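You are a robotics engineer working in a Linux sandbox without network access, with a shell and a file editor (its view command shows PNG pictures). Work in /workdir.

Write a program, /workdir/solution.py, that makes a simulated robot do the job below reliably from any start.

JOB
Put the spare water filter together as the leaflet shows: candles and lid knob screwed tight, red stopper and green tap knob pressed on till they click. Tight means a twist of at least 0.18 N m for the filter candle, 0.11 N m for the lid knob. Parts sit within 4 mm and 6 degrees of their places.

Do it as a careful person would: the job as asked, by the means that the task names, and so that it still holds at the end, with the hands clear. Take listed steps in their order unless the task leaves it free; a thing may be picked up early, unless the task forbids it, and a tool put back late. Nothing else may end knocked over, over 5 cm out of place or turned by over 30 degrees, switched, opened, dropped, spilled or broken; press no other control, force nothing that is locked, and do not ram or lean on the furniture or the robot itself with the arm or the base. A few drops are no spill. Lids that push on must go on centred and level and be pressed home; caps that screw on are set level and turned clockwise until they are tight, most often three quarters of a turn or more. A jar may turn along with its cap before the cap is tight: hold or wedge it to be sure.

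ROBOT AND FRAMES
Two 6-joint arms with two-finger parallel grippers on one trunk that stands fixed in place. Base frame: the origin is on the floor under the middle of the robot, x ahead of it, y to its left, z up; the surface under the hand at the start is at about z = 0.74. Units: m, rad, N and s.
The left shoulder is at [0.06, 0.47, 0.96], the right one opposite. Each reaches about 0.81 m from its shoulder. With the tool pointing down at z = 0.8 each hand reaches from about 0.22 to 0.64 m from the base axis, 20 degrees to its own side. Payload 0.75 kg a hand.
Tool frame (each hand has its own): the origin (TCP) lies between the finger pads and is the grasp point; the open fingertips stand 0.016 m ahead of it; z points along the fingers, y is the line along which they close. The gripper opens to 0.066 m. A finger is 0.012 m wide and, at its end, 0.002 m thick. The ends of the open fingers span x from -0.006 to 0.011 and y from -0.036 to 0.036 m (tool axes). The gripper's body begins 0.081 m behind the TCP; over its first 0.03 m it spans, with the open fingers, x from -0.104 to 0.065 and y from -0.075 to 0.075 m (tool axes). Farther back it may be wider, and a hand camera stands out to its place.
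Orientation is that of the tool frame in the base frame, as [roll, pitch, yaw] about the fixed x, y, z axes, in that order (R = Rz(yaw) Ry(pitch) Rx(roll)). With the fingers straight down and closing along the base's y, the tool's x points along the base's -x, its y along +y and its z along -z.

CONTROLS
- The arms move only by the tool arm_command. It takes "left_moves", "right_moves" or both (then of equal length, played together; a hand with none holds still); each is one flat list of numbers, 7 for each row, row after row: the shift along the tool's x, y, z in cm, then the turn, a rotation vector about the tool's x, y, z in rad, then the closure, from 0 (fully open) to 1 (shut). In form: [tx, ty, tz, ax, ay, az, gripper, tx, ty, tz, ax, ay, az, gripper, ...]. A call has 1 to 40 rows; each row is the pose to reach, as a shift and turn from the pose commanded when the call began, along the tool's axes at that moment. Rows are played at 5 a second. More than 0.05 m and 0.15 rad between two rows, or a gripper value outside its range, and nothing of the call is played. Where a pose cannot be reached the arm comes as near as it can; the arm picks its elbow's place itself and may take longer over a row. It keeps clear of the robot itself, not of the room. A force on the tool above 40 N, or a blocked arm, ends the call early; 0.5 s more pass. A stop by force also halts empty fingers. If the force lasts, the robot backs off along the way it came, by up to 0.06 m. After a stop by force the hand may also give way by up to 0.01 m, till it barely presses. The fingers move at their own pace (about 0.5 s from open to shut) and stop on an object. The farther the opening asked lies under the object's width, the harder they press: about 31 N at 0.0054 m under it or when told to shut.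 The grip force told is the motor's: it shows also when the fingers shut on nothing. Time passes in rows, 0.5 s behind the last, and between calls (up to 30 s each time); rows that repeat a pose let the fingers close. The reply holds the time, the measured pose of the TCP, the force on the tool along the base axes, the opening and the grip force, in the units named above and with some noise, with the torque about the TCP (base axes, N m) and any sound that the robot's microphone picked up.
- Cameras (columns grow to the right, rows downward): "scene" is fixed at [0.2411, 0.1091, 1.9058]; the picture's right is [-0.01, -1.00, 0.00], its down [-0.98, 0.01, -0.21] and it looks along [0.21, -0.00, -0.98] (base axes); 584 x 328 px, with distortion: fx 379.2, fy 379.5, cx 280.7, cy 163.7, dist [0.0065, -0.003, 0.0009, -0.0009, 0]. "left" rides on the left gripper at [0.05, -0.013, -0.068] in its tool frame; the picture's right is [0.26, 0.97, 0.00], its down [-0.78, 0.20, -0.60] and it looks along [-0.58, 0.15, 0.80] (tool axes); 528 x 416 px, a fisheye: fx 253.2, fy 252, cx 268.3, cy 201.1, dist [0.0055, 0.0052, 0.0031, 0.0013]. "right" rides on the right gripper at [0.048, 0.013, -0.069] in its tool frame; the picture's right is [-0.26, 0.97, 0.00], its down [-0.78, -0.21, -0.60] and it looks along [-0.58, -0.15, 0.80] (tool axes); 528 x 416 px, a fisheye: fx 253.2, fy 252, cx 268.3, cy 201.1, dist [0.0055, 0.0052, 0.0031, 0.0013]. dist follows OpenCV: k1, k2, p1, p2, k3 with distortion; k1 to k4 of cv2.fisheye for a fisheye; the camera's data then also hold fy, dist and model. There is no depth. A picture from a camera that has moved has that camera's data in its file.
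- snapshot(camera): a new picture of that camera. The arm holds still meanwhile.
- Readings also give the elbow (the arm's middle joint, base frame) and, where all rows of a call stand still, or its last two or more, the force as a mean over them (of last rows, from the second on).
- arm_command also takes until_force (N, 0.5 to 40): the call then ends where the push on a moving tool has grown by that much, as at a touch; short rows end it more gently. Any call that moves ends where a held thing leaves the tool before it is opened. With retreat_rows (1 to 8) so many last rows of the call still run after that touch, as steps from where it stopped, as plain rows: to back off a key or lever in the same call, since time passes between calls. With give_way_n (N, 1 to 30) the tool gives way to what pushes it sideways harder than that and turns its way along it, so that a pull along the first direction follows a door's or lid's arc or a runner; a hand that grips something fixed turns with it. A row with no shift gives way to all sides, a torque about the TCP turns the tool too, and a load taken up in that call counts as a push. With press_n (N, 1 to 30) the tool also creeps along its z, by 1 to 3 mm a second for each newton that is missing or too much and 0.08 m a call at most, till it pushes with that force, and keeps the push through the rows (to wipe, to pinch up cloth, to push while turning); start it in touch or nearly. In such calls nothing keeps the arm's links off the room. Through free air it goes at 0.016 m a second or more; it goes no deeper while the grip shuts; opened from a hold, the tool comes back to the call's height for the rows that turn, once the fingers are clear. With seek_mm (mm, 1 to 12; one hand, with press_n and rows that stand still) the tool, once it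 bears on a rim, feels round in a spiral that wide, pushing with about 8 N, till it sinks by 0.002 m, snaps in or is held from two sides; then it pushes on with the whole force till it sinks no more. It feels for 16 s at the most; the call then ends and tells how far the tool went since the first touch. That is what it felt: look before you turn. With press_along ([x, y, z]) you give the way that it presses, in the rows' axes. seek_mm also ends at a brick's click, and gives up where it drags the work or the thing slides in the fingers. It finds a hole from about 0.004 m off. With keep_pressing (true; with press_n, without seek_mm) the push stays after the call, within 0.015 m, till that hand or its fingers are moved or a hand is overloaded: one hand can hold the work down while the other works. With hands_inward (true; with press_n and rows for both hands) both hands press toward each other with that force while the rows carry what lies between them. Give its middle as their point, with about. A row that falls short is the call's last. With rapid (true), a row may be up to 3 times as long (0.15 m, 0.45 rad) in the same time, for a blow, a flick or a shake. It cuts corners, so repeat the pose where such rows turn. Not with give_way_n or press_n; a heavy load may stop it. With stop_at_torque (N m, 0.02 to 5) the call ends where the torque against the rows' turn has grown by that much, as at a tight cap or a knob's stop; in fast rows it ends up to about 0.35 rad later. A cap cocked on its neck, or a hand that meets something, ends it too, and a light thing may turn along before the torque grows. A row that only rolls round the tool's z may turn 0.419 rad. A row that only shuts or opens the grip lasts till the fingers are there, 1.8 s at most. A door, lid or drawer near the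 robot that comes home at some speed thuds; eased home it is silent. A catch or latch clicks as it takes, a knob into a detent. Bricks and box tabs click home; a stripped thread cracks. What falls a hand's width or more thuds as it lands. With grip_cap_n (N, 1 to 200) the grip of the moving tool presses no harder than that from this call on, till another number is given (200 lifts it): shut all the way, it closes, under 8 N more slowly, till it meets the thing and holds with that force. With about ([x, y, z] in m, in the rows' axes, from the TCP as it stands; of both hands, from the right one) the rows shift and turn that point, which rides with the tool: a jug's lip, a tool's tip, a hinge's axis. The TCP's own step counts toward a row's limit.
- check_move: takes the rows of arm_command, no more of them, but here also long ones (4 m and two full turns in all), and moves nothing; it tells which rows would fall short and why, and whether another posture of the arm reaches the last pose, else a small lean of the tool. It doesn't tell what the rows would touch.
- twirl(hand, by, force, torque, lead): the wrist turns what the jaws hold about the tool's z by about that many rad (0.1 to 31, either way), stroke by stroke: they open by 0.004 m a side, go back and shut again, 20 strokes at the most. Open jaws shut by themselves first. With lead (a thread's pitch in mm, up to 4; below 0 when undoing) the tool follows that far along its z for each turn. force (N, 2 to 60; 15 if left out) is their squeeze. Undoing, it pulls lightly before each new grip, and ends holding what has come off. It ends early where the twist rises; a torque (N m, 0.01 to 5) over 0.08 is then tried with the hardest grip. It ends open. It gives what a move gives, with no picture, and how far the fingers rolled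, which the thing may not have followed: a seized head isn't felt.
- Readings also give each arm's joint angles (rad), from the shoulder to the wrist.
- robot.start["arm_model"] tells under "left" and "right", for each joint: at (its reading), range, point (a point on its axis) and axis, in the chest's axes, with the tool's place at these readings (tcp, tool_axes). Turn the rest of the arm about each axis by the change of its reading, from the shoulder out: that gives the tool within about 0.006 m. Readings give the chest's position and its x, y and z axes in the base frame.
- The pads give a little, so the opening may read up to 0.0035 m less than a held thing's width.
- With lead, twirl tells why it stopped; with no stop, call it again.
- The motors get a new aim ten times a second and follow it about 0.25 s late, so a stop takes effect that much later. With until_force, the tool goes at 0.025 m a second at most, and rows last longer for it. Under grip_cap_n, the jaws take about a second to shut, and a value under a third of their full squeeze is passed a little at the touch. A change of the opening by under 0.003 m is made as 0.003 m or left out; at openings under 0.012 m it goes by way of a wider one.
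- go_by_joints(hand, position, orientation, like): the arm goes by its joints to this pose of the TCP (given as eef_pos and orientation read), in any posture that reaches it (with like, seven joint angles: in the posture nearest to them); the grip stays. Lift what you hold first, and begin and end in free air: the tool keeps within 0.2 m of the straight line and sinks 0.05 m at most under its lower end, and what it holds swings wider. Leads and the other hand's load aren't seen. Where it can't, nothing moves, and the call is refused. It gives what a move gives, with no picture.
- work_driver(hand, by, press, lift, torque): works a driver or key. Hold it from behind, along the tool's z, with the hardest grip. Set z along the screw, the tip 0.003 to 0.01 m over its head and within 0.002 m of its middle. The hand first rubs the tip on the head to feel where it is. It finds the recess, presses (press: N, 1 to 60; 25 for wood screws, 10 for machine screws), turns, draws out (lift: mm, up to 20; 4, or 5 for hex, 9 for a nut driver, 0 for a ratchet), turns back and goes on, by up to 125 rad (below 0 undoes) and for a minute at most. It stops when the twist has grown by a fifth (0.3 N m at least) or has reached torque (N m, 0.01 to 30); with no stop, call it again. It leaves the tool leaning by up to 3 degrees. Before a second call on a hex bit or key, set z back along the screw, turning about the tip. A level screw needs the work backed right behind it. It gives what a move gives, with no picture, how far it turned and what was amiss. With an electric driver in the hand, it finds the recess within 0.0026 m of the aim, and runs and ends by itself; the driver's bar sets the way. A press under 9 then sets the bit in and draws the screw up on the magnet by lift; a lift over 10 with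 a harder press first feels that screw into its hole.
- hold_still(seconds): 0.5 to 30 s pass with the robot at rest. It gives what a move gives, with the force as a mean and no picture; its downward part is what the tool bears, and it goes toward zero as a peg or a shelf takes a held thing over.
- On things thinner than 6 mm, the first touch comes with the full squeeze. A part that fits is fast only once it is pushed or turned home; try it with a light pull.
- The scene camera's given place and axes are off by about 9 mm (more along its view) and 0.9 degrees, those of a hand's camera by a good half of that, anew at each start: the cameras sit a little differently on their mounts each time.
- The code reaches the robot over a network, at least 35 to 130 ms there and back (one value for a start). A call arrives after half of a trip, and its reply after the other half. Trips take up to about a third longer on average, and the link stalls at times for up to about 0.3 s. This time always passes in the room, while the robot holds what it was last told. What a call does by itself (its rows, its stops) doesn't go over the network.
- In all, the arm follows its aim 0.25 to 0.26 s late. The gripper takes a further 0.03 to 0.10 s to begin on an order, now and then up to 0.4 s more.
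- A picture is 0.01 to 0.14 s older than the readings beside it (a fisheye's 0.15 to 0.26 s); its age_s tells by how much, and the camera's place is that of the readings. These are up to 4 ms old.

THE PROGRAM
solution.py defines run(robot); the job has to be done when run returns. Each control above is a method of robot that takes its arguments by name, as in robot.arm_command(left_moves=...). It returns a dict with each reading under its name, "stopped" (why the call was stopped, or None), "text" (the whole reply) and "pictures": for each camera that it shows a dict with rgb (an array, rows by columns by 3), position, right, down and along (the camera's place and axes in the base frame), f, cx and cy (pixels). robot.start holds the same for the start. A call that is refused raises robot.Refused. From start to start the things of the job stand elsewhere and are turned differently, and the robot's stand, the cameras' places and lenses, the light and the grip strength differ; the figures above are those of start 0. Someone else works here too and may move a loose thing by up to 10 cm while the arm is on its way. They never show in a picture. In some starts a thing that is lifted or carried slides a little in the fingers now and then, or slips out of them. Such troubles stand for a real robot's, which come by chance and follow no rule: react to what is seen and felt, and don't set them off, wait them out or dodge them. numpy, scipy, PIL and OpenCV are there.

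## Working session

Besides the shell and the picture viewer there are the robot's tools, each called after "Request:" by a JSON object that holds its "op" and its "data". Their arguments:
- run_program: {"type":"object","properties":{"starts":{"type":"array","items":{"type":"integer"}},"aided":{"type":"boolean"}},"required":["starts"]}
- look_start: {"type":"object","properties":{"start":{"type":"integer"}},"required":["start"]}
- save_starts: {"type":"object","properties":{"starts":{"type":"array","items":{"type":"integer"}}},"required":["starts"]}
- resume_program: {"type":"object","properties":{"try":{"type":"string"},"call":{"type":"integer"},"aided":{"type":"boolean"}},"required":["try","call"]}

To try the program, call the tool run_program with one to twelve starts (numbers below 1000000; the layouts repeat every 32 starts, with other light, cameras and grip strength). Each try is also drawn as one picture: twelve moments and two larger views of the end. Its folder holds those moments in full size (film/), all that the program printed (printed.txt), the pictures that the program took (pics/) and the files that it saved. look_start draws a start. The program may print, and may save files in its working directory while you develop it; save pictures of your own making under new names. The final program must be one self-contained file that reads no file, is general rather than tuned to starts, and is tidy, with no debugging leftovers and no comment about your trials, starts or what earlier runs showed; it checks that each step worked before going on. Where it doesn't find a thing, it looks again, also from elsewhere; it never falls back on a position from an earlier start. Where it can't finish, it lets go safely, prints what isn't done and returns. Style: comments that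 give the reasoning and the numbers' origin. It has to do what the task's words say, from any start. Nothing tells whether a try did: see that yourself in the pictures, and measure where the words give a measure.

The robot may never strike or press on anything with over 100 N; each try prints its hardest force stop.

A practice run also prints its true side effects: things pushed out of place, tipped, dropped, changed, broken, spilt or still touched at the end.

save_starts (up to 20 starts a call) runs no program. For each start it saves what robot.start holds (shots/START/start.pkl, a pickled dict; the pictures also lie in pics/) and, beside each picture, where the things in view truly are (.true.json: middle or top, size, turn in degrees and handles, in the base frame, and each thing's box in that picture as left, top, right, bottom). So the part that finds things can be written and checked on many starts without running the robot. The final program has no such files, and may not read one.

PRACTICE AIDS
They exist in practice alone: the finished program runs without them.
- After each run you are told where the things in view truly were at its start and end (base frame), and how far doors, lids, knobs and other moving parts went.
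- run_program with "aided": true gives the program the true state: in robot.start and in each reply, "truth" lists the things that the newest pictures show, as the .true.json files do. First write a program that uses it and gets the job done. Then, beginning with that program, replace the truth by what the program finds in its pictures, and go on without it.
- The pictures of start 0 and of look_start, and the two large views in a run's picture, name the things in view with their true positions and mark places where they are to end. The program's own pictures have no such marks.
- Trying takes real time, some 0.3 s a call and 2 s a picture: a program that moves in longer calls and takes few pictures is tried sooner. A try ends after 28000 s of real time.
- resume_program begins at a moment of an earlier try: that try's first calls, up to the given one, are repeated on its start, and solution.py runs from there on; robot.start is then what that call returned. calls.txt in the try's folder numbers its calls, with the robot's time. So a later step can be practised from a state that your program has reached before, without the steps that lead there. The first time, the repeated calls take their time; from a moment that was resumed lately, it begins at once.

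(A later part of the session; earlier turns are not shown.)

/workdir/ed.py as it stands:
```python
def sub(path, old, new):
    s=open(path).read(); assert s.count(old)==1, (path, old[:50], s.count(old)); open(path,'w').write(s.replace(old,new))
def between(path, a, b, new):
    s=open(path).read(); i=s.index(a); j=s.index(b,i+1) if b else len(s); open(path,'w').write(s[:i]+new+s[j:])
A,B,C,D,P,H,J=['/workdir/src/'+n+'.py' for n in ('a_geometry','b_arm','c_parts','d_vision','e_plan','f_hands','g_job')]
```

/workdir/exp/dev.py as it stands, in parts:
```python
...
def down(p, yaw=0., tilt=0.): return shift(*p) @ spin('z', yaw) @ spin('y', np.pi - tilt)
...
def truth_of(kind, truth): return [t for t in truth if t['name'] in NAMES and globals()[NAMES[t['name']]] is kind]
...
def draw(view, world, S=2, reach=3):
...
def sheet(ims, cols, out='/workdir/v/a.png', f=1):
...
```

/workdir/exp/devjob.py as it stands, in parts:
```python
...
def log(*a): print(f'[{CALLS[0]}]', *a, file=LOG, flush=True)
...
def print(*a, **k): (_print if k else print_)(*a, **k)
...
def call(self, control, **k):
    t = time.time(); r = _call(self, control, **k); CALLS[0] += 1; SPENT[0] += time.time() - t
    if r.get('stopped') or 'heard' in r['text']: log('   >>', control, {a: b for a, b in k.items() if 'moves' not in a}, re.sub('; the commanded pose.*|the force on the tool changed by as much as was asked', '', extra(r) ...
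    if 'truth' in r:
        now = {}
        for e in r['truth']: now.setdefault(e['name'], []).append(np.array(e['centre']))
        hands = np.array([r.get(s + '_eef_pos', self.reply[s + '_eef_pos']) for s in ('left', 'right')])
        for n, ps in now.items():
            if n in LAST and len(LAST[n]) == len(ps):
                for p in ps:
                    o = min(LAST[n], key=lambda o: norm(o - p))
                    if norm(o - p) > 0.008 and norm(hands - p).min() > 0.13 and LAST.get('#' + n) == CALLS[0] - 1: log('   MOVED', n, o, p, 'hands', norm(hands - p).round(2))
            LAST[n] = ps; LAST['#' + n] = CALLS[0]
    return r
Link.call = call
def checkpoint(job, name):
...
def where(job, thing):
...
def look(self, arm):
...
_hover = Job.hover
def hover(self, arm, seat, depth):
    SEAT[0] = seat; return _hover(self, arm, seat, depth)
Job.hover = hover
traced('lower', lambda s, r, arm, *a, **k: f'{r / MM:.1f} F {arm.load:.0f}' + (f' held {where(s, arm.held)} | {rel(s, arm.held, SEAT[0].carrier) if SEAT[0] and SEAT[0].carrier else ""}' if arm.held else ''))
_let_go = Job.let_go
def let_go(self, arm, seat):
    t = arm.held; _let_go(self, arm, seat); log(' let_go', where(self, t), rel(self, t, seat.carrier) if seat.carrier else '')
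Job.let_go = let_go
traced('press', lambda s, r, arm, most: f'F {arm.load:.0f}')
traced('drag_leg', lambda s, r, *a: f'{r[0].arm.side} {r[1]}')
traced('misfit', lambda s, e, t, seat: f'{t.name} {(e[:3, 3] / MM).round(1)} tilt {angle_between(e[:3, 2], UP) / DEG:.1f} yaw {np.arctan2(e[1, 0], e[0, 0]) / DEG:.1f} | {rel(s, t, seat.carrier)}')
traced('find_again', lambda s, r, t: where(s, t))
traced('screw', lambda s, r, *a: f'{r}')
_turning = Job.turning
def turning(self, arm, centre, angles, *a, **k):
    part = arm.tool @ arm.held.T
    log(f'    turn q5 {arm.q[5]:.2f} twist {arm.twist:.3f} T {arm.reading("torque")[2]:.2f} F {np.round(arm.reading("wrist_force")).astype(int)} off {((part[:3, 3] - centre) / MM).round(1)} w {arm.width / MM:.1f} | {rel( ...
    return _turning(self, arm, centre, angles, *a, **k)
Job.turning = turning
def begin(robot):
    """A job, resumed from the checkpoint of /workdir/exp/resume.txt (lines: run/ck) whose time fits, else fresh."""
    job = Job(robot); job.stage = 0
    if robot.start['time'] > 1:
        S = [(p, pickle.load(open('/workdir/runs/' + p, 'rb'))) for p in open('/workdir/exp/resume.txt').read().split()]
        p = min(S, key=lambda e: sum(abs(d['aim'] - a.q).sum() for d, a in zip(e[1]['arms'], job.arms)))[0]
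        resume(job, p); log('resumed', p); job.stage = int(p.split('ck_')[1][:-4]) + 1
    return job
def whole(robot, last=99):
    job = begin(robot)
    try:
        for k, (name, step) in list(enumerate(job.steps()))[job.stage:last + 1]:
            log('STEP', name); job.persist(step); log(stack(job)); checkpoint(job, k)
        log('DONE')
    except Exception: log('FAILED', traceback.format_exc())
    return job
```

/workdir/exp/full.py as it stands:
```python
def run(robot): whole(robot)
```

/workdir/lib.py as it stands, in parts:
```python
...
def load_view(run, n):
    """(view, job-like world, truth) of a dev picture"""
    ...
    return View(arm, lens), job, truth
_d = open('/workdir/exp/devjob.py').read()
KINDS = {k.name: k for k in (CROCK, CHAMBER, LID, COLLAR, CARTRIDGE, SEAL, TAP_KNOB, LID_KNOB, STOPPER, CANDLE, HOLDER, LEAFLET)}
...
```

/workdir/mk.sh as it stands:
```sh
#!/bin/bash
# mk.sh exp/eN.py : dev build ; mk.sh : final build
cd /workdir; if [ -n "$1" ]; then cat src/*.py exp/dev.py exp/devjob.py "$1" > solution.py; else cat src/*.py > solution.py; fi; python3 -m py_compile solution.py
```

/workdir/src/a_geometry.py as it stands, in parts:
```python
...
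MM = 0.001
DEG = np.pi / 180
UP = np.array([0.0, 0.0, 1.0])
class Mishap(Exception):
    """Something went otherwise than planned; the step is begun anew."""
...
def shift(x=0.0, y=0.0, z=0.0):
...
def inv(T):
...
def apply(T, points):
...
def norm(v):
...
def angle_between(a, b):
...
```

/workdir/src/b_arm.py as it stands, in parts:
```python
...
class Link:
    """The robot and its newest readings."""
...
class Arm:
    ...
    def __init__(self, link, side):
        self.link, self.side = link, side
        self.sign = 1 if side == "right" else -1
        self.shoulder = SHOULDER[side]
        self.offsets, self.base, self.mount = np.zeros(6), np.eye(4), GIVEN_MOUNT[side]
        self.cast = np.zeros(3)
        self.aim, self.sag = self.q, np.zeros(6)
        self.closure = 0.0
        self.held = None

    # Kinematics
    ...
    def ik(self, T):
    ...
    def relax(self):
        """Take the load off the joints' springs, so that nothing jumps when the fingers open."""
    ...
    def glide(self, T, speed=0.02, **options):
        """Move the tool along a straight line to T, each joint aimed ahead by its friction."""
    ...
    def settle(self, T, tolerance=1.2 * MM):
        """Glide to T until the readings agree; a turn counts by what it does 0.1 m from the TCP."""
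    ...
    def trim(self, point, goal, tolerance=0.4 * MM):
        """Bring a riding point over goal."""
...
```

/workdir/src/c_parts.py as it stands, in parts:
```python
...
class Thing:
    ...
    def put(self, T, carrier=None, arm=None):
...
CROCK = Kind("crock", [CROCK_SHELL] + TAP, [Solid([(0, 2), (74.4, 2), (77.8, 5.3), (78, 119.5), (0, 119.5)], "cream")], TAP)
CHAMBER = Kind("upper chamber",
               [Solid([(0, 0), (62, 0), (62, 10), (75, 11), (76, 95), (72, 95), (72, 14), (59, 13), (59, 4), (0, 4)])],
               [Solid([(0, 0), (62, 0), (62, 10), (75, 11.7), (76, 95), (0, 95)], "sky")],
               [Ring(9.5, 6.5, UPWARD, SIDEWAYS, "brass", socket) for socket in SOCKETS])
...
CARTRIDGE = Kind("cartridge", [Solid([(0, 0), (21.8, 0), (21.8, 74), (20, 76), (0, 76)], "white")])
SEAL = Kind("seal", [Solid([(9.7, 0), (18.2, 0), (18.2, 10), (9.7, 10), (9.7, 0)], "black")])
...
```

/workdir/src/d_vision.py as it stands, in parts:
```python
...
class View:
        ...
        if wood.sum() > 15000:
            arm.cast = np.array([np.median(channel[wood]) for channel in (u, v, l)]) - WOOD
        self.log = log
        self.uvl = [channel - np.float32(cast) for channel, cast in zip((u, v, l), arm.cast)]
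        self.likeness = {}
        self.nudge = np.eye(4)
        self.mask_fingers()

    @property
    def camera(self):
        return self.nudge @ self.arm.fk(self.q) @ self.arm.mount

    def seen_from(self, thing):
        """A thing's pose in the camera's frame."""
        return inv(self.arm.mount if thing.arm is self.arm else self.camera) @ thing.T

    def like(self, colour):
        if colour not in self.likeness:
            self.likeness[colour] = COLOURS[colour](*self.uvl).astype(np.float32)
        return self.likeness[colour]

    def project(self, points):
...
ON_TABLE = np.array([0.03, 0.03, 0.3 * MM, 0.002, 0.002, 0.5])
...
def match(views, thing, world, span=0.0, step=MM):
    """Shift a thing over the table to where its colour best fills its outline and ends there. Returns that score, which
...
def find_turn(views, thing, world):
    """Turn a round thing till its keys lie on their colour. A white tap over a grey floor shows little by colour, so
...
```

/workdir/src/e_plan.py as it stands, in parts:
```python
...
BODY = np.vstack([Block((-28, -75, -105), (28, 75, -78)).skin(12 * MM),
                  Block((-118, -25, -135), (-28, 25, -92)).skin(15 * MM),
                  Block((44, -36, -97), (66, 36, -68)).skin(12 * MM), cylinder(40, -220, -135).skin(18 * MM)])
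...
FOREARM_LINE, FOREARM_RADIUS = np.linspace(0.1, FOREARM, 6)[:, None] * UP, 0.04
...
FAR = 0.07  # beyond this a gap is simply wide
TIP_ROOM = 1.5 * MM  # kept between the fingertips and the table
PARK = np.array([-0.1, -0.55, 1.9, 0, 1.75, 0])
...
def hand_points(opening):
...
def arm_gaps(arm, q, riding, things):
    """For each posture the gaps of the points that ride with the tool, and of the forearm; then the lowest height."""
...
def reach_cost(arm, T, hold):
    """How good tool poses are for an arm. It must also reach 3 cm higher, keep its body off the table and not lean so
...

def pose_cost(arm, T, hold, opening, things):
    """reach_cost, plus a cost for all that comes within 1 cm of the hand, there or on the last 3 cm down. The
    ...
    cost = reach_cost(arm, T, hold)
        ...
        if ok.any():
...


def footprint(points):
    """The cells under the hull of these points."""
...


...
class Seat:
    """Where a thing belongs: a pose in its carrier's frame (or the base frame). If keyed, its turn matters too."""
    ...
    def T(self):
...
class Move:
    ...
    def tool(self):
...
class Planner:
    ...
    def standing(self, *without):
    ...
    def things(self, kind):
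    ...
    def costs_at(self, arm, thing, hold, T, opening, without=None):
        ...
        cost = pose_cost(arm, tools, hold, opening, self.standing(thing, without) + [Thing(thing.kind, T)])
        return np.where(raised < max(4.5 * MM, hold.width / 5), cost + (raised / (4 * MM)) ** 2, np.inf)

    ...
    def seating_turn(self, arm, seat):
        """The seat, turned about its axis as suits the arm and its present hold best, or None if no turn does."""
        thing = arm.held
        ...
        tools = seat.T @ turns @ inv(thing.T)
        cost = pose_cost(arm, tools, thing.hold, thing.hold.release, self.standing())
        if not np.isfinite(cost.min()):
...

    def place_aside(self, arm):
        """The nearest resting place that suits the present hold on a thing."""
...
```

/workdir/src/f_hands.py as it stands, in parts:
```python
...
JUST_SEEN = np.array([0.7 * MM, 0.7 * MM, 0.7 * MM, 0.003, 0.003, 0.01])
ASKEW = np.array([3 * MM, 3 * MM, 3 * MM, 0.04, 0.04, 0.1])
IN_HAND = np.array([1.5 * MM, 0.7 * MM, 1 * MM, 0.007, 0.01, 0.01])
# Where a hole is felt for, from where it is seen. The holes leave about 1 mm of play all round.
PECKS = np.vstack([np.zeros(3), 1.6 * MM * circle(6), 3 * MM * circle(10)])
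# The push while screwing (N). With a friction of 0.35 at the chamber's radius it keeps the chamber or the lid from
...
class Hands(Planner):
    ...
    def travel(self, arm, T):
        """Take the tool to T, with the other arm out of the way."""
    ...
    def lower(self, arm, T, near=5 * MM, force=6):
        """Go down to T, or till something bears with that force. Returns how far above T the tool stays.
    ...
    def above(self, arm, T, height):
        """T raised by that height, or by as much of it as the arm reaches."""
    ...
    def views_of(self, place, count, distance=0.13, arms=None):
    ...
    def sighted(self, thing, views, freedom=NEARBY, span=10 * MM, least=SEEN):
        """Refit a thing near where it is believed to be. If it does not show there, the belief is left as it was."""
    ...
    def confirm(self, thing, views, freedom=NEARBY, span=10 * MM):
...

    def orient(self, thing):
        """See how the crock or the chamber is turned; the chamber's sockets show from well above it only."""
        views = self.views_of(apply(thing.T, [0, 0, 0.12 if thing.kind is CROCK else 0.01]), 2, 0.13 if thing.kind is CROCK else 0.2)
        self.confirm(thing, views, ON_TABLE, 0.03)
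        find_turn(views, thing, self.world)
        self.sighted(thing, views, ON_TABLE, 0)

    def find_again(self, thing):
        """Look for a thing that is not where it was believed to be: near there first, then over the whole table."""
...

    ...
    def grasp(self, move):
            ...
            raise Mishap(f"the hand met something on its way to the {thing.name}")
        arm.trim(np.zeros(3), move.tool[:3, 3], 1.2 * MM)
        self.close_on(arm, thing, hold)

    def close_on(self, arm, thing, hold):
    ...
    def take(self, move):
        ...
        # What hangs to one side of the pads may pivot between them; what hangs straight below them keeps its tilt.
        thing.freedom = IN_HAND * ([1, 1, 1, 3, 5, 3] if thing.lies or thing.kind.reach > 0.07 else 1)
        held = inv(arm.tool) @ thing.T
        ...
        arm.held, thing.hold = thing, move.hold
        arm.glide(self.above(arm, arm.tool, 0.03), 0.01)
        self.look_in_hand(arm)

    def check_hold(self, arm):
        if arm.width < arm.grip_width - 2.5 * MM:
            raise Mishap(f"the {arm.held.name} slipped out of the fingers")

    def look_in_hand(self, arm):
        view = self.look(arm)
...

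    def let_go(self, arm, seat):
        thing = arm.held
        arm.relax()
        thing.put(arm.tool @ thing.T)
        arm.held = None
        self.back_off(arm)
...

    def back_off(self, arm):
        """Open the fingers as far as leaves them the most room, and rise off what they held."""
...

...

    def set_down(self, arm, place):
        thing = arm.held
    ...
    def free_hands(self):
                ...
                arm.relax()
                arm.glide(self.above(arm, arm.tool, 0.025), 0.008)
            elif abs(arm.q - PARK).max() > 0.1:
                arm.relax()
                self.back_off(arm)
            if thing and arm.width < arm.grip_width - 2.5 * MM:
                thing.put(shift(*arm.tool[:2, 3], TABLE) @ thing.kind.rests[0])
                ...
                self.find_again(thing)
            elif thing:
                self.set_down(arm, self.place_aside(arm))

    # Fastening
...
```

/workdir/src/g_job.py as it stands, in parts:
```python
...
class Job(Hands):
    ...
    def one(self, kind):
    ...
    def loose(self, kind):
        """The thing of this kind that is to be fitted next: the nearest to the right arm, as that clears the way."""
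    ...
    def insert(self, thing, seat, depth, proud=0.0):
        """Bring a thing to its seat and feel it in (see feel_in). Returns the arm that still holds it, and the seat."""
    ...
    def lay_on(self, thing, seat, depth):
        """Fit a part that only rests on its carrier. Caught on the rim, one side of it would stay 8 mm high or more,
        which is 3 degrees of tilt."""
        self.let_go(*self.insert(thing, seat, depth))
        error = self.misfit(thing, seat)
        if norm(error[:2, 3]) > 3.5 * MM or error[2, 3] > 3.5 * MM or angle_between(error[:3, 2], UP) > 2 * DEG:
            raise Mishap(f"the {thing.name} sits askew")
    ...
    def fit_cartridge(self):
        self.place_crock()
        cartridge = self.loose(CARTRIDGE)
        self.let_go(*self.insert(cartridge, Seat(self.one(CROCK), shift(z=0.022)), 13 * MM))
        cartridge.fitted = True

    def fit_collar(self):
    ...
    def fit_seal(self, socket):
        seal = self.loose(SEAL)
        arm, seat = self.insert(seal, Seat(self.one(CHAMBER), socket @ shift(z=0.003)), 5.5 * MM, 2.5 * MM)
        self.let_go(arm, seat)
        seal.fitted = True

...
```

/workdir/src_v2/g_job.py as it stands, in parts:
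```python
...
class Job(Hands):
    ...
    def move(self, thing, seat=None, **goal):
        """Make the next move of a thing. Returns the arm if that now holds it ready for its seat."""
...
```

```bash
cd /workdir && grep -n -A14 'CHECKPOINT 7' runs/022_start3/log.txt | cut -c1-170; ls runs/022_start3/view_09[0-3]*
```

```text
206:[897] CHECKPOINT 7 t=1171 real=1276 in calls=1211 cpu=51
207-[897] STEP put the second seal on
208-[897]  next_move seal right lean 0 cost 2.8 from [ 0.622 -0.273] -> upper chamber [ 0.301 -0.026  0.866]
209-[908]   saw upper chamber 0.2 0.9 0.8 yaw -0.4 score 0.47 n 289 moved 0.4/0.8
210-[915]   saw seal 2.7 3.0 0.6 score 0.44 n 78 moved 0.5/0.1
211-[925]  lower -1.1 F 2
212-[926]  grasp seal width 9.0 tool miss [-0.2 -0.  -1.3]
213-[929]   saw held seal 3.2 2.7 -0.1 tilt 1/1 score 0.69 n 64 moved 2.1/0.4
214-[929] MISHAP the seal lies awkwardly in the hand; trying again
215-[937]   saw held seal 3.7 1.8 0.4 tilt 0/1 score 0.52 n 63 moved 0.5/0.3
216-[941]  lower 3.0 F 7 held seal 3.2 2.6 0.0 tilt 1/1 | 
217-[944]  let_go seal 8.0 5.0 0.0 
218-[944]  next_move seal right lean 0 cost 2.6 from [ 0.6  -0.28] -> upper chamber [ 0.301 -0.027  0.865]
219-[957]   saw upper chamber 0.2 1.2 1.1 yaw 0.3 score 0.53 n 350 moved 0.4/0.7
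220-[966]   saw seal 3.3 2.6 0.4 score 0.42 n 79 moved 5.3/0.1
runs/022_start3/view_0904.pkl
runs/022_start3/view_0908.pkl
runs/022_start3/view_0915.pkl
runs/022_start3/view_0929.pkl
runs/022_start3/view_0937.pkl
```

```bash
cd /workdir && cat > /tmp/t.py <<'E'
exec(open('/workdir/lib.py').read())
L=[load_view('022_start3',n) for n in (904,908)]; job=L[1][1]; views=[]
for v,j,t in L:
    v.arm=[a for a in job.arms if a.side==v.arm.side][0]; views.append(v)
ch=job.one(CHAMBER); job.sighted(ch,views)
s=[t for t in job.things(SEAL) if t.fitted][0]; T=s.T
for d in ([0,0,0],[3,0,3],[0,4,0],[-4,0,0]):
    s.T=T@shift(*np.array(d)*MM); job.sighted(s,views,ASKEW); print(d, s.score, s.in_sight, ((inv(T)@s.T)[:3,3]/MM).round(1))
s.T=T
sheet([np.ascontiguousarray((255*(draw(v,job.world,2.5)/255.)**.6).astype(np.uint8)[250:750,400:900]) for v in views],2)
E
python3 /tmp/t.py
```

```text
[0, 0, 0] 0.14267834007178196 97.0 [-0.  0. -0.]
[3, 0, 3] 0.14807433885902854 97.0 [3. 0. 3.]
[0, 4, 0] 0.13011445729468965 97.0 [-0.  4. -0.]
[-4, 0, 0] 0.1379281307962478 97.0 [-4.  0. -0.]
```

View /workdir/v/a.png

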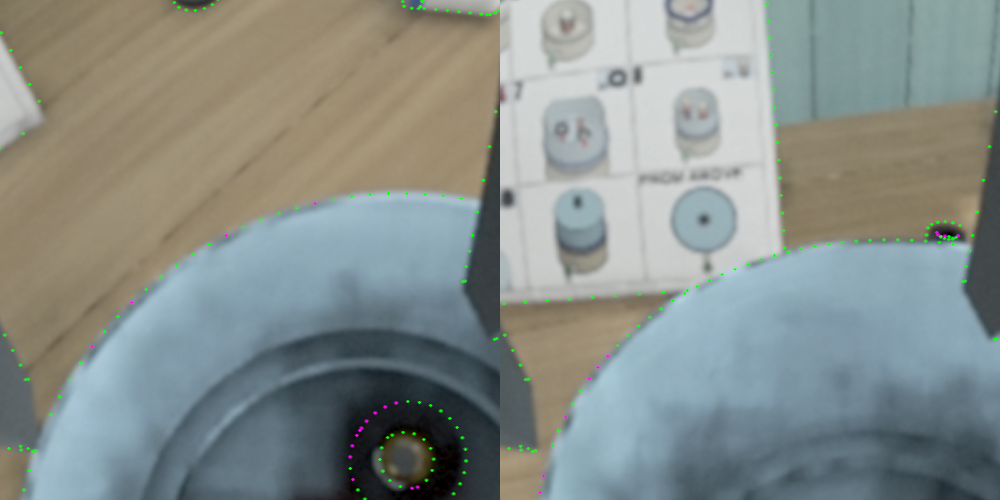

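```bash
cd /workdir && grep -n -B22 'CHECKPOINT 7' runs/022_start3/log.txt | cut -c1-170; grep -n -A16 'STEP press the stopper' runs/022_start8/log.txt | cut -c1-170
```

```text
184-[804]   saw upper chamber -0.2 1.6 0.9 yaw -0.2 score 0.67 n 251 moved 0.4/0.6
185-[810]   saw seal 1.9 1.4 0.7 score 0.47 n 79 moved 3.2/0.1
186-[820]  lower -0.2 F 1
187-[821]  grasp seal width 9.2 tool miss [-1.1 -0.7 -0.8]
188-[824]   saw held seal 2.6 0.9 0.1 tilt 1/1 score 0.73 n 67 moved 1.4/0.4
189-[824] MISHAP the seal lies awkwardly in the hand; trying again
190-[830]   saw held seal 2.7 1.0 -0.2 tilt 0/1 score 0.62 n 67 moved 0.3/0.2
191-[837]  lower 3.5 F 8 held seal 2.8 0.3 0.5 tilt 0/1 | 
192-[840]  let_go seal 2.0 0.0 0.0 
193-[840]  next_move seal right lean 0 cost 2.6 from [ 0.34 -0.24] -> upper chamber [ 0.299 -0.086  0.865]
194-[851]   saw upper chamber 0.0 1.4 1.0 yaw -0.2 score 0.65 n 259 moved 0.2/0.1
195-[858]   saw seal 2.0 0.5 -0.1 score 0.47 n 76 moved 0.5/0.1
196-[866]  lower 0.3 F 2
197-[867]  grasp seal width 8.7 tool miss [ 0.4 -0.1  0. ]
198-[870]   saw held seal 2.5 0.1 -0.2 tilt 0/2 score 0.67 n 51 moved 1.8/0.2
199-[879]   saw held seal 1.8 -0.2 -0.4 tilt 0/2 score 0.42 n 51 moved 0.3/0.1
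200-[879]   saw upper chamber -0.1 1.5 1.0 yaw -0.0 score 0.48 n 148 moved 0.1/0.2
201-[883]   saw held seal 1.8 -0.1 0.3 tilt 0/2 score 0.01 n 51 moved 0.0/0.0
202-[883]   saw upper chamber 0.2 1.3 1.0 yaw 0.3 score 0.23 n 94 moved 0.3/0.3
203-[894]  lower 7.5 F 8 held seal 1.7 -0.3 -0.0 tilt 0/2 | seal in upper chamber: -28.6 -12.0 11.0 tilt 2 yaw -116/88
204-[897]  let_go seal 0.4 1.0 0.4 seal in upper chamber: -29.6 -12.0 8.0 tilt 0 yaw -116/88
205-[897] STACK [289. -56.] 86.0 t0 | cartridge -1 -1 60 | collar 0 1 122 | chamber -1 1 169 y2 | seal -30 -12 130 | knob 1 -120 66 | stopper -2 37 146
206:[897] CHECKPOINT 7 t=1171 real=1276 in calls=1211 cpu=51
103:[482] STEP press the stopper in
104-[482]  next_move stopper right lean 7 cost 13.1 from [ 0.258 -0.563] -> None [ 0.374 -0.67   0.752]
105-[488]   saw stopper -4.8 -0.8 -0.3 tilt 97/97 score 0.63 n 73 moved 0.7/1.7
106-[498]  lower 0.6 F 18
107-[501]    >> arm_command {} stops so far: 1, the hardest at 40 N | stopped in row 1 (right hand): the force on the tool passed its limit at 40 N (the readings are from
108-[502] MISHAP the fingers did not close on the stopper; trying again
109-[505]  next_move stopper right lean 7 cost 13.2 from [ 0.258 -0.563] -> None [ 0.374 -0.67   0.752]
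110-[510]   saw stopper -5.4 -1.1 -0.8 tilt 97/98 score 0.62 n 72 moved 2.4/0.2
111-[520]  lower 0.8 F 13
112-[521]  grasp stopper width 12.5 tool miss [-0.1 -1.4  0.7]
113-[524]   saw held stopper -6.0 -0.2 1.0 tilt 98/97 score 0.58 n 80 moved 1.9/1.6
114-[530]   saw held stopper -5.7 -2.1 0.1 tilt 97/97 score 0.60 n 80 moved 0.3/0.3
115-[535]  lower 2.8 F 11 held stopper -5.6 -2.3 0.3 tilt 98/97 | 
116-[538]  let_go stopper -5.0 -3.0 0.6 tilt 97/97 
117-[538]  next_move stopper right lean 47 cost 9.5 from [ 0.388 -0.656] -> holder [ 0.315 -0.498  0.75 ]
118-[548]   saw holder -4.7 -1.0 0.8 yaw -0.2 score 0.82 n 96 moved 0.5/0.3
119-[555]   saw stopper -7.3 -3.4 -1.5 tilt 97/97 score 0.57 n 65 moved 3.1/1.0
```

```bash
cd /workdir && grep -h 'grasp \(upper\|crock\|collar\)' runs/022*/log.txt | cut -c1-80 | head -12; cat > /tmp/e.py <<'E'
from ed import *
sub(P,"TIP_ROOM = 1.5 * MM","TIP_ROOM = 2.5 * MM")
sub(P,"max(4.5 * MM, hold.width / 5), cost + (raised / (4 * MM)) ** 2","max(5.5 * MM, hold.width / 5 + MM), cost + (raised / (5 * MM)) ** 2")
between(P,"def pose_cost","def footprint",'''def pose_cost(arm, T, hold, opening, things, slack=0.0):
    """reach_cost, plus a cost for all that comes within 1 cm of the hand, there or on the last 3 cm down. The
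    gripper's body is known less exactly than the fingers, so it counts as 5 mm larger."""
    cost = reach_cost(arm, T, hold)
    for height in (0, 0.03):
        ok = np.isfinite(cost)
        if ok.any():
            gap, _ = arm_gaps(arm, arm.ik(shift(z=height) @ T[ok]), hand_points(opening), things)
            gap[:, -len(BODY) - len(FOREARM_LINE):] -= 5 * MM
            cost[ok] += np.where(gap.min(1) > 0.5 * MM - slack, 0.15 * (np.maximum(1 - gap / 0.01, 0) ** 3).sum(1), np.inf)
    return cost


''')
sub(P,'''        """The seat, turned about its axis as suits the arm and its present hold best, or None if no turn does."""''',
'''        """The seat, turned about its axis as suits the arm and its present hold best, or None if no turn does. The hold
        is a few millimetres off the planned one, so the margins of the plan may be used up here."""''')
sub(P,"thing.hold.release, self.standing())","thing.hold.release, self.standing(), 4 * MM)")
between(H,"    def orient","    def find_again",'''    def orient(self, thing):
        """See how the crock or the chamber is turned; the chamber's sockets show from well above it only."""
        views = self.views_of(apply(thing.T, [0, 0, 0.12 if thing.kind is CROCK else 0.01]), 2, 0.13 if thing.kind is CROCK else 0.2)
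        self.confirm(thing, views, ON_TABLE, 0.03)
        find_turn(views, thing, self.world)

''')
sub(H,'''        arm.trim(np.zeros(3), move.tool[:3, 3], 1.2 * MM)
        self.close_on(arm, thing, hold)
''','''        arm.relax()
        self.close_on(arm, thing, hold)
''')
sub(H,'''        arm.glide(self.above(arm, arm.tool, 0.03), 0.01)
        self.look_in_hand(arm)
''','''        arm.glide(self.above(arm, arm.tool, 0.03), 0.01)
        view = self.look(arm)
        self.check_hold(arm)
        self.sighted(thing, [view], freedom, span=0, least=0.05)
''')
sub(H,"        thing.freedom = IN_HAND *","        freedom = IN_HAND *")
between(H,"    def look_in_hand","    def back_off",'''    def look_for_slide(self, arm):
        """Look at the held thing again. It shows worse against the dark inside of the filter than against the table, so
        the belief changes only for a pose that fits clearly better."""
        thing, view = arm.held, self.look(arm)
        self.check_hold(arm)
        self.sighted(thing, [view], SLID, span=0, least=max(match([view], thing, self.world) + 0.1, 0.35))
        return view

    def let_go(self, arm, seat):
        thing = arm.held
        arm.relax()
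        thing.put(arm.tool @ thing.T)
        arm.held = None
        self.back_off(arm)
        # A seat centres the thing; on the table it stays where the hand left it.
        astray = np.zeros(2) if seat.carrier else (thing.middle - apply(seat.T, thing.kind.middle))[:2]
        thing.put(shift(*astray) @ seat.T, seat.carrier)

''')
between(H,"    def hover","    def set_down",'''    def hover(self, arm, seat, depth):
        """Carry the held thing to a place over a seat that takes it `depth` deep, and look at both from clear above the
        carrier. Returns the seat as turned to suit the hand."""
        thing, carrier = arm.held, seat.carrier
        turned = self.seating_turn(arm, seat)
        if turned is None:
            raise Mishap(f"the {thing.name} lies awkwardly in the hand")
        height = max(depth, carrier.kind.height - seat.offset[2, 3] if carrier else 0) + 0.015
        self.travel(arm, self.above(arm, turned.T @ inv(thing.T), height))
        view = self.look_for_slide(arm)
        if carrier and not self.sighted(carrier, [view], JUST_SEEN, span=0, least=0.12) and carrier.in_sight > 50:
            raise Mishap(f"the {carrier.name} is not where it was")
        return turned

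    def feel_in(self, arm, seat, depth, proud=0.0):
        """Lower the held thing into a seat that takes it `depth` deep, but for the last `proud` of that. Where it lands
        on the rim, it is lifted and tried a little to the side; dragging it over the rim would turn it in the fingers.

        The camera tells the thing's height to about 2 mm. So a shallow drop may show only against a try that stayed
        higher, and then the lowest try is made again."""
        thing, drop = arm.held, depth - proud
        pecks, tries = list(PECKS), []
        while pecks and len(tries) < 20:
            offset = pecks.pop(0)
            goal = shift(*offset) @ seat.T
            T = goal @ inv(thing.T)
            arm.settle(shift(z=depth + 4 * MM) @ T)
            arm.trim(thing.T[:3, 3], goal[:3, 3])
            height = self.lower(arm, shift(z=-5 * MM) @ T, depth + 9 * MM) - 5 * MM
            self.check_hold(arm)
            if height < -4.3 * MM:
                raise Mishap(f"nothing is under the {thing.name}")
            tries.append((height, offset))
            (lowest, best), highest = min(tries, key=lambda pair: pair[0]), max(pair[0] for pair in tries)
            if height < proud + max(0.3 * drop, drop - 3.5 * MM) or height < min(highest - 0.6 * drop, depth - MM):
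                return
            if lowest < min(highest - 0.6 * drop, depth - MM) and len(tries) % 2 == 0:
                pecks.insert(0, best)
            arm.relax()
            arm.glide(shift(z=6 * MM) @ arm.tool)
        raise Mishap(f"the {thing.name} does not go in")

''')
sub(H,"IN_HAND = np.array([1.5 * MM, 0.7 * MM, 1 * MM, 0.007, 0.01, 0.01])\n","IN_HAND = np.array([1.5 * MM, 0.7 * MM, 1 * MM, 0.007, 0.01, 0.01])\nSLID = np.array([4 * MM, 0.7 * MM, 4 * MM, 0.01, 0.15, 0.02])\n")
sub(H,'''                arm.glide(self.above(arm, arm.tool, 0.025), 0.008)
''','''                arm.glide(self.above(arm, arm.tool, 0.025), 0.008)
''')
sub(H,'''            elif thing:
                self.set_down(arm, self.place_aside(arm))''','''            elif thing:
                self.look_for_slide(arm)
                self.set_down(arm, self.place_aside(arm))''')
sub(J,"5.5 * MM, 2.5 * MM)\n        self.let_go(arm, seat)\n","6.5 * MM, 3.5 * MM)\n        self.let_go(arm, seat)\n")
sub(J,'''        cartridge = self.loose(CARTRIDGE)
        self.let_go(*self.insert(cartridge, Seat(self.one(CROCK), shift(z=0.022)), 13 * MM))
        cartridge.fitted = True
''','''        self.lay_on(self.loose(CARTRIDGE), Seat(self.one(CROCK), shift(z=0.022)), 13 * MM)
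''')
sub(J,'''        """Fit a part that only rests on its carrier. Caught on the rim, one side of it would stay 8 mm high or more,
        which is 3 degrees of tilt."""''','''        """Fit a part that only rests on its carrier. Caught on the rim, one side of it would stay 8 mm high or more."""''')
sub(J,"angle_between(error[:3, 2], UP) > 2 * DEG","angle_between(error[:3, 2], UP) * thing.kind.reach > 3 * MM")
# dev
V='/workdir/exp/devjob.py'
sub(V,"    return r\nLink.call = call","""    job = JOB[0]
    for arm in job.arms if job and 'truth' in r and 'left_eef_pos' in r else ():
        t = arm.held; ts = truth_of(t.kind, r['truth']) if t else []
        if ts:
            e = min(ts, key=lambda e: norm(arm.tool[:3, 3] - e['centre'])); p = apply(inv(arm.tool), e['centre']); o = HELD.get(arm.side)
            if o and o[0] is t and norm(o[1] - p) > 2.5 * MM: log('   SLID', t.name, ((p - o[1]) / MM).round(1), 'tilt', o[2], e['tilt'], f'w {arm.width / MM:.1f} z {arm.tool[2, 3]:.3f} F {arm.load:.0f}', control, len(k.get(arm.side + '_moves', [])) // 7)
            HELD[arm.side] = (t, p, e['tilt'])
        elif not t: HELD[arm.side] = None
    return r
JOB = [None]; HELD = {}
Link.call = call""")
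sub(V,"    job = Job(robot); job.stage = 0\n","    job = JOB[0] = Job(robot); job.stage = 0\n")
E
PYTHONPATH=. python3 /tmp/e.py; cat pall.sh; ./mk.sh exp/full.py && time ./pall.sh 2>&1 | tail -40 | cut -c1-200
```

```text
[146]  grasp crock width 6.9 tool miss [-0.1 -0.7  0. ]
[188]  grasp crock width 7.0 tool miss [ 0.5 -0.4  0.4]
[364]  grasp collar width 15.1 tool miss [-0.8  0.9  0.8]
[184]  grasp crock width 6.0 tool miss [ 0.9  0.2 -0.5]
[342]  grasp collar width 14.7 tool miss [ 0.  -0.3 -1.7]
[411]  grasp upper chamber width 3.5 tool miss [ 1.2  0.7 -2.2]
[198]  grasp crock width 5.9 tool miss [-0.2  0.2 -2.8]
[359]  grasp collar width 14.9 tool miss [ 0.3  0.4 -2.1]
[435]  grasp upper chamber width 2.6 tool miss [0.3 0.5 0.1]
#!/bin/bash
cd /workdir; export OMP_NUM_THREADS=1 OPENBLAS_NUM_THREADS=1; (python3 exp/p1.py $(seq 0 2 31) > v/o1.txt &  python3 exp/p1.py $(seq 1 2 31) > v/o2.txt; wait); sort -n v/o1.txt v/o2.txt | sed 's/([0-9.,-]*)/T/g; s/site([^)]*)//; s/0>0//g' > v/o.txt
real	9m20.577s
user	16m8.762s
sys	0m18.502s
```

```bash
cd /workdir && cut -c1-260 v/o.txt | grep -i 'trouble\|error\|fail\|no way' ; wc -l v/o.txt; head -3 v/o.txt | cut -c1-400; cat > /tmp/e.py <<'E'
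from ed import *
sub(H,"        if arm.width < arm.grip_width - 2.5 * MM:\n            raise","        if arm.emptied:\n            raise")
sub(H,"if thing and arm.width < arm.grip_width - 2.5 * MM:","if thing and arm.emptied:")
sub(B,'''    @property
    def load(self):''','''    @property
    def emptied(self):
        """Whether the fingers have closed in since they took hold."""
        return self.width < max(self.grip_width - 2.5 * MM, self.grip_width / 2)

    @property
    def load(self):''')
sub(B,"        self.closure = 0.0\n        self.held = None\n","        self.closure = 0.0\n        self.held, self.grip_width = None, 0.0\n")
E
PYTHONPATH=. python3 /tmp/e.py; ./mk.sh exp/full.py
```

```text
32 v/o.txt
0 35s  stopp*R7>7T candlR2>2T sealR20>20T lid kLT lid kR5>5T dragl20:0.30 tap kR20>20 cartrL10>10 collaL upperR10>10 stoppR7>7T R47>50H R5>5 sealR sealR candlR42>50H R candlR46>45H R lidL20>20 lid kR
1 30s  lid kLT lid kRT dragr0:0.16 tap kR10>10 cartrL10>10 collaL upperR10>10 stopp*R8>8T *R8>8T R7>7T R47>50H R5>5 sealR sealR candlR2>2T R46>45H R candlR2>2T R46>45H R lidL30>30 lid kR
2 25s  candlR2>2T lid kLT lid kRT dragr10:0.22 tap kR5>5 cartrL10>10 collaL upperR stoppR47>50H R5>5 sealR seal*R30>30T R candlR42>50H R candlR46>45H R lidL20>20 lid kR
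```

Request:
{"op": "run_program", "data": {"starts": [0,3,5,8,10,12,14,17,19,22,26,29], "aided": true}}

```text
start 0: the simulator could not run this start; take another

start 3: the simulator could not run this start; take another

start 5: the simulator could not run this start; take another

start 8: the simulator could not run this start; take another

start 10: the program ran to its end; ended at 3716 s after 2549 calls; force stops 0; side effects: none; picture: runs/023_start10/film.png
truly, at the start (base frame, m): filter crock middle [0.475, -0.046, 0.8], turned 83.0 degrees; mineral cartridge middle [0.306, 0.323, 0.778], turned -94.0 degrees; filter collar middle [0.578, 0.162, 0.75], turned -77.0 degrees; upper chamber middle [0.703, -0.259, 0.787], turned 8.0 degrees; filter lid middle [0.351, 0.18, 0.762], turned -99.0 degrees; candle seal middle [0.492, -0.212, 0.745], turned 67.0 degrees; candle seal middle [0.685, -0.449, 0.745], turned 30.0 degrees; tap knob middle [0.452, -0.439, 0.75], turned 138.0 degrees; blanking stopper middle [0.313, -0.371, 0.749], turned -173.0 degrees; lid knob middle [0.426, 0.383, 0.751], turned 176.0 degrees; filter candle middle [0.542, -0.316, 0.757], turned -127.0 degrees; filter candle middle [0.45, -0.258, 0.757], turned -156.0 degrees; candle holder middle [0.343, -0.408, 0.748], turned -116.0 degrees
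truly, at the end (base frame, m): filter crock middle [0.346, -0.087, 0.8], turned 79.0 degrees; filter collar middle [0.321, -0.083, 0.862], turned -22.0 degrees; upper chamber middle [0.32, -0.082, 0.909], turned 82.0 degrees; filter lid middle [0.319, -0.081, 0.972], turned 138.0 degrees; tap knob middle [0.439, -0.105, 0.806], turned -52.0 degrees; lid knob middle [0.319, -0.081, 0.994], turned -27.0 degrees; candle holder middle [0.337, -0.41, 0.748], turned -115.0 degrees

start 12: the simulator could not run this start; take another

start 14: the simulator could not run this start; take another

start 17: the simulator could not run this start; take another

start 19: the simulator could not run this start; take another

start 22: the program ran to its end; ended at 392 s after 209 calls; force stops 0; side effects: wf crock is still touched; picture: runs/023_start22/film.png
truly, at the start (base frame, m): filter crock middle [0.525, 0.044, 0.8], turned -107.0 degrees; mineral cartridge middle [0.511, 0.518, 0.778], turned -25.0 degrees; filter collar middle [0.595, 0.331, 0.75], turned 89.0 degrees; upper chamber middle [0.704, -0.18, 0.787], turned 60.0 degrees; filter lid middle [0.379, 0.33, 0.762], turned 100.0 degrees; candle seal middle [0.487, -0.154, 0.745], turned -99.0 degrees; candle seal middle [0.475, -0.371, 0.745], turned -135.0 degrees; tap knob middle [0.316, -0.155, 0.75], turned -86.0 degrees; blanking stopper middle [0.342, -0.398, 0.749], turned -155.0 degrees; lid knob middle [0.64, 0.492, 0.751], turned 38.0 degrees; filter candle middle [0.298, -0.3, 0.757], turned 0.0 degrees; filter candle middle [0.526, -0.269, 0.757], turned -49.0 degrees; candle holder middle [0.37, -0.285, 0.748], turned -90.0 degrees
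truly, at the end (base frame, m): filter crock middle [0.326, -0.066, 0.8], turned -104.0 degrees; mineral cartridge middle [0.511, 0.518, 0.778], turned -25.0 degrees; filter collar middle [0.595, 0.331, 0.75], turned 89.0 degrees; upper chamber middle [0.704, -0.18, 0.787], turned 60.0 degrees; filter lid middle [0.379, 0.33, 0.762], turned 100.0 degrees; candle seal middle [0.487, -0.154, 0.745], turned -99.0 degrees; candle seal middle [0.475, -0.371, 0.745], turned -135.0 degrees; tap knob middle [0.455, -0.247, 0.75], turned -87.0 degrees; blanking stopper middle [0.342, -0.398, 0.749], turned -155.0 degrees; lid knob middle [0.554, -0.169, 0.751], turned -57.0 degrees; filter candle middle [0.298, -0.3, 0.757], turned 0.0 degrees; filter candle middle [0.526, -0.269, 0.757], turned -49.0 degrees; candle holder middle [0.37, -0.285, 0.748], turned -90.0 degrees

start 26: the simulator could not run this start; take another

start 29: the program did not end by itself; ended at 105 s after 64 calls; force stops 0; side effects: none; picture: runs/023_start29/film.png
truly, at the start (base frame, m): filter crock middle [0.484, -0.102, 0.8], turned 179.0 degrees; mineral cartridge middle [0.603, 0.235, 0.778], turned -1.0 degrees; filter collar middle [0.555, 0.105, 0.75], turned -90.0 degrees; upper chamber middle [0.648, -0.353, 0.787], turned -22.0 degrees; filter lid middle [0.367, 0.157, 0.762], turned -83.0 degrees; candle seal middle [0.531, -0.498, 0.745], turned 103.0 degrees; candle seal middle [0.304, -0.443, 0.745], turned 120.0 degrees; tap knob middle [0.339, -0.228, 0.75], turned 142.0 degrees; blanking stopper middle [0.457, -0.457, 0.749], turned -174.0 degrees; lid knob middle [0.434, 0.372, 0.751], turned -92.0 degrees; filter candle middle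 [0.473, -0.614, 0.757], turned -66.0 degrees; filter candle middle [0.331, -0.142, 0.757], turned 172.0 degrees; candle holder middle [0.37, -0.435, 0.748], turned -90.0 degrees
truly, at the end (base frame, m): filter crock middle [0.484, -0.102, 0.8], turned 179.0 degrees; mineral cartridge middle [0.603, 0.235, 0.778], turned -1.0 degrees; filter collar middle [0.555, 0.105, 0.75], turned -90.0 degrees; upper chamber middle [0.648, -0.353, 0.787], turned -22.0 degrees; filter lid middle [0.367, 0.157, 0.762], turned -83.0 degrees; candle seal middle [0.531, -0.498, 0.745], turned 103.0 degrees; candle seal middle [0.304, -0.443, 0.745], turned 120.0 degrees; tap knob middle [0.339, -0.228, 0.75], turned 142.0 degrees; blanking stopper middle [0.457, -0.457, 0.749], turned -174.0 degrees; lid knob middle [0.434, 0.372, 0.751], turned -92.0 degrees; filter candle middle [0.473, -0.614, 0.757], turned -66.0 degrees; filter candle middle [0.331, -0.142, 0.757], turned 172.0 degrees; candle holder middle [0.37, -0.435, 0.748], turned -90.0 degrees
```

```bash
cd /workdir; free -m; df -h /workdir /tmp | cat; nproc; ls -d runs/023*; for d in runs/023*; do echo "== $d $(ls $d | wc -l) $(du -sh $d | cut -f1)"; tail -n 3 $d/log.txt 2>/dev/null | cut -c1-200; tail -n 5 $d/printed.txt 2>/dev/null | cut -c1-300; done; cat /sys/fs/cgroup/memory.max /sys/fs/cgroup/memory.peak /sys/fs/cgroup/memory.events 2>/dev/null
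```

```text
               total        used        free      shared  buff/cache   available
Mem:            3984         349        3536          13         322        3635
Swap:              0           0           0
Filesystem      Size  Used Avail Use% Mounted on
/dev/vda        252G  3.7G   78G   5% /
/dev/vda        252G  3.7G   78G   5% /
2
runs/023_start0
runs/023_start10
runs/023_start12
runs/023_start14
runs/023_start17
runs/023_start19
runs/023_start22
runs/023_start26
runs/023_start29
runs/023_start3
runs/023_start5
runs/023_start8
== runs/023_start0 22 19M
[0] STEP find the parts
== runs/023_start10 138 152M
[2549] STACK [320. -82.] 79.0 t0 | cartridge 0 -1 60 | collar -1 -1 122 | chamber -0 0 169 y3 | lid 1 2 232 | seal -28 -12 130 | seal 31 -10 130 | knob 0 -121 66 | stopper -1 37 146 | knob 1 2 254 | c
[2549] CHECKPOINT 13 t=3716 real=7474 in calls=7027 cpu=141
[2549] DONE
== runs/023_start12 22 19M
[0] STEP find the parts
== runs/023_start14 22 18M
[0] STEP find the parts
== runs/023_start17 22 19M
[0] STEP find the parts
== runs/023_start19 22 19M
[0] STEP find the parts
== runs/023_start22 36 35M
    raise Trouble("it went wrong too often")
<run_path>.Trouble: it went wrong too often

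== runs/023_start26 23 19M
[64] STACK [549. -60.] -107.0 t0 
[64] CHECKPOINT 0 t=105 real=767 in calls=114 cpu=76
[64] STEP place the crock
== runs/023_start29 25 23M
[0] STEP find the parts
== runs/023_start3 22 18M
[0] STEP find the parts
== runs/023_start5 22 19M
[0] STEP find the parts
== runs/023_start8 22 18M
[0] STEP find the parts
```

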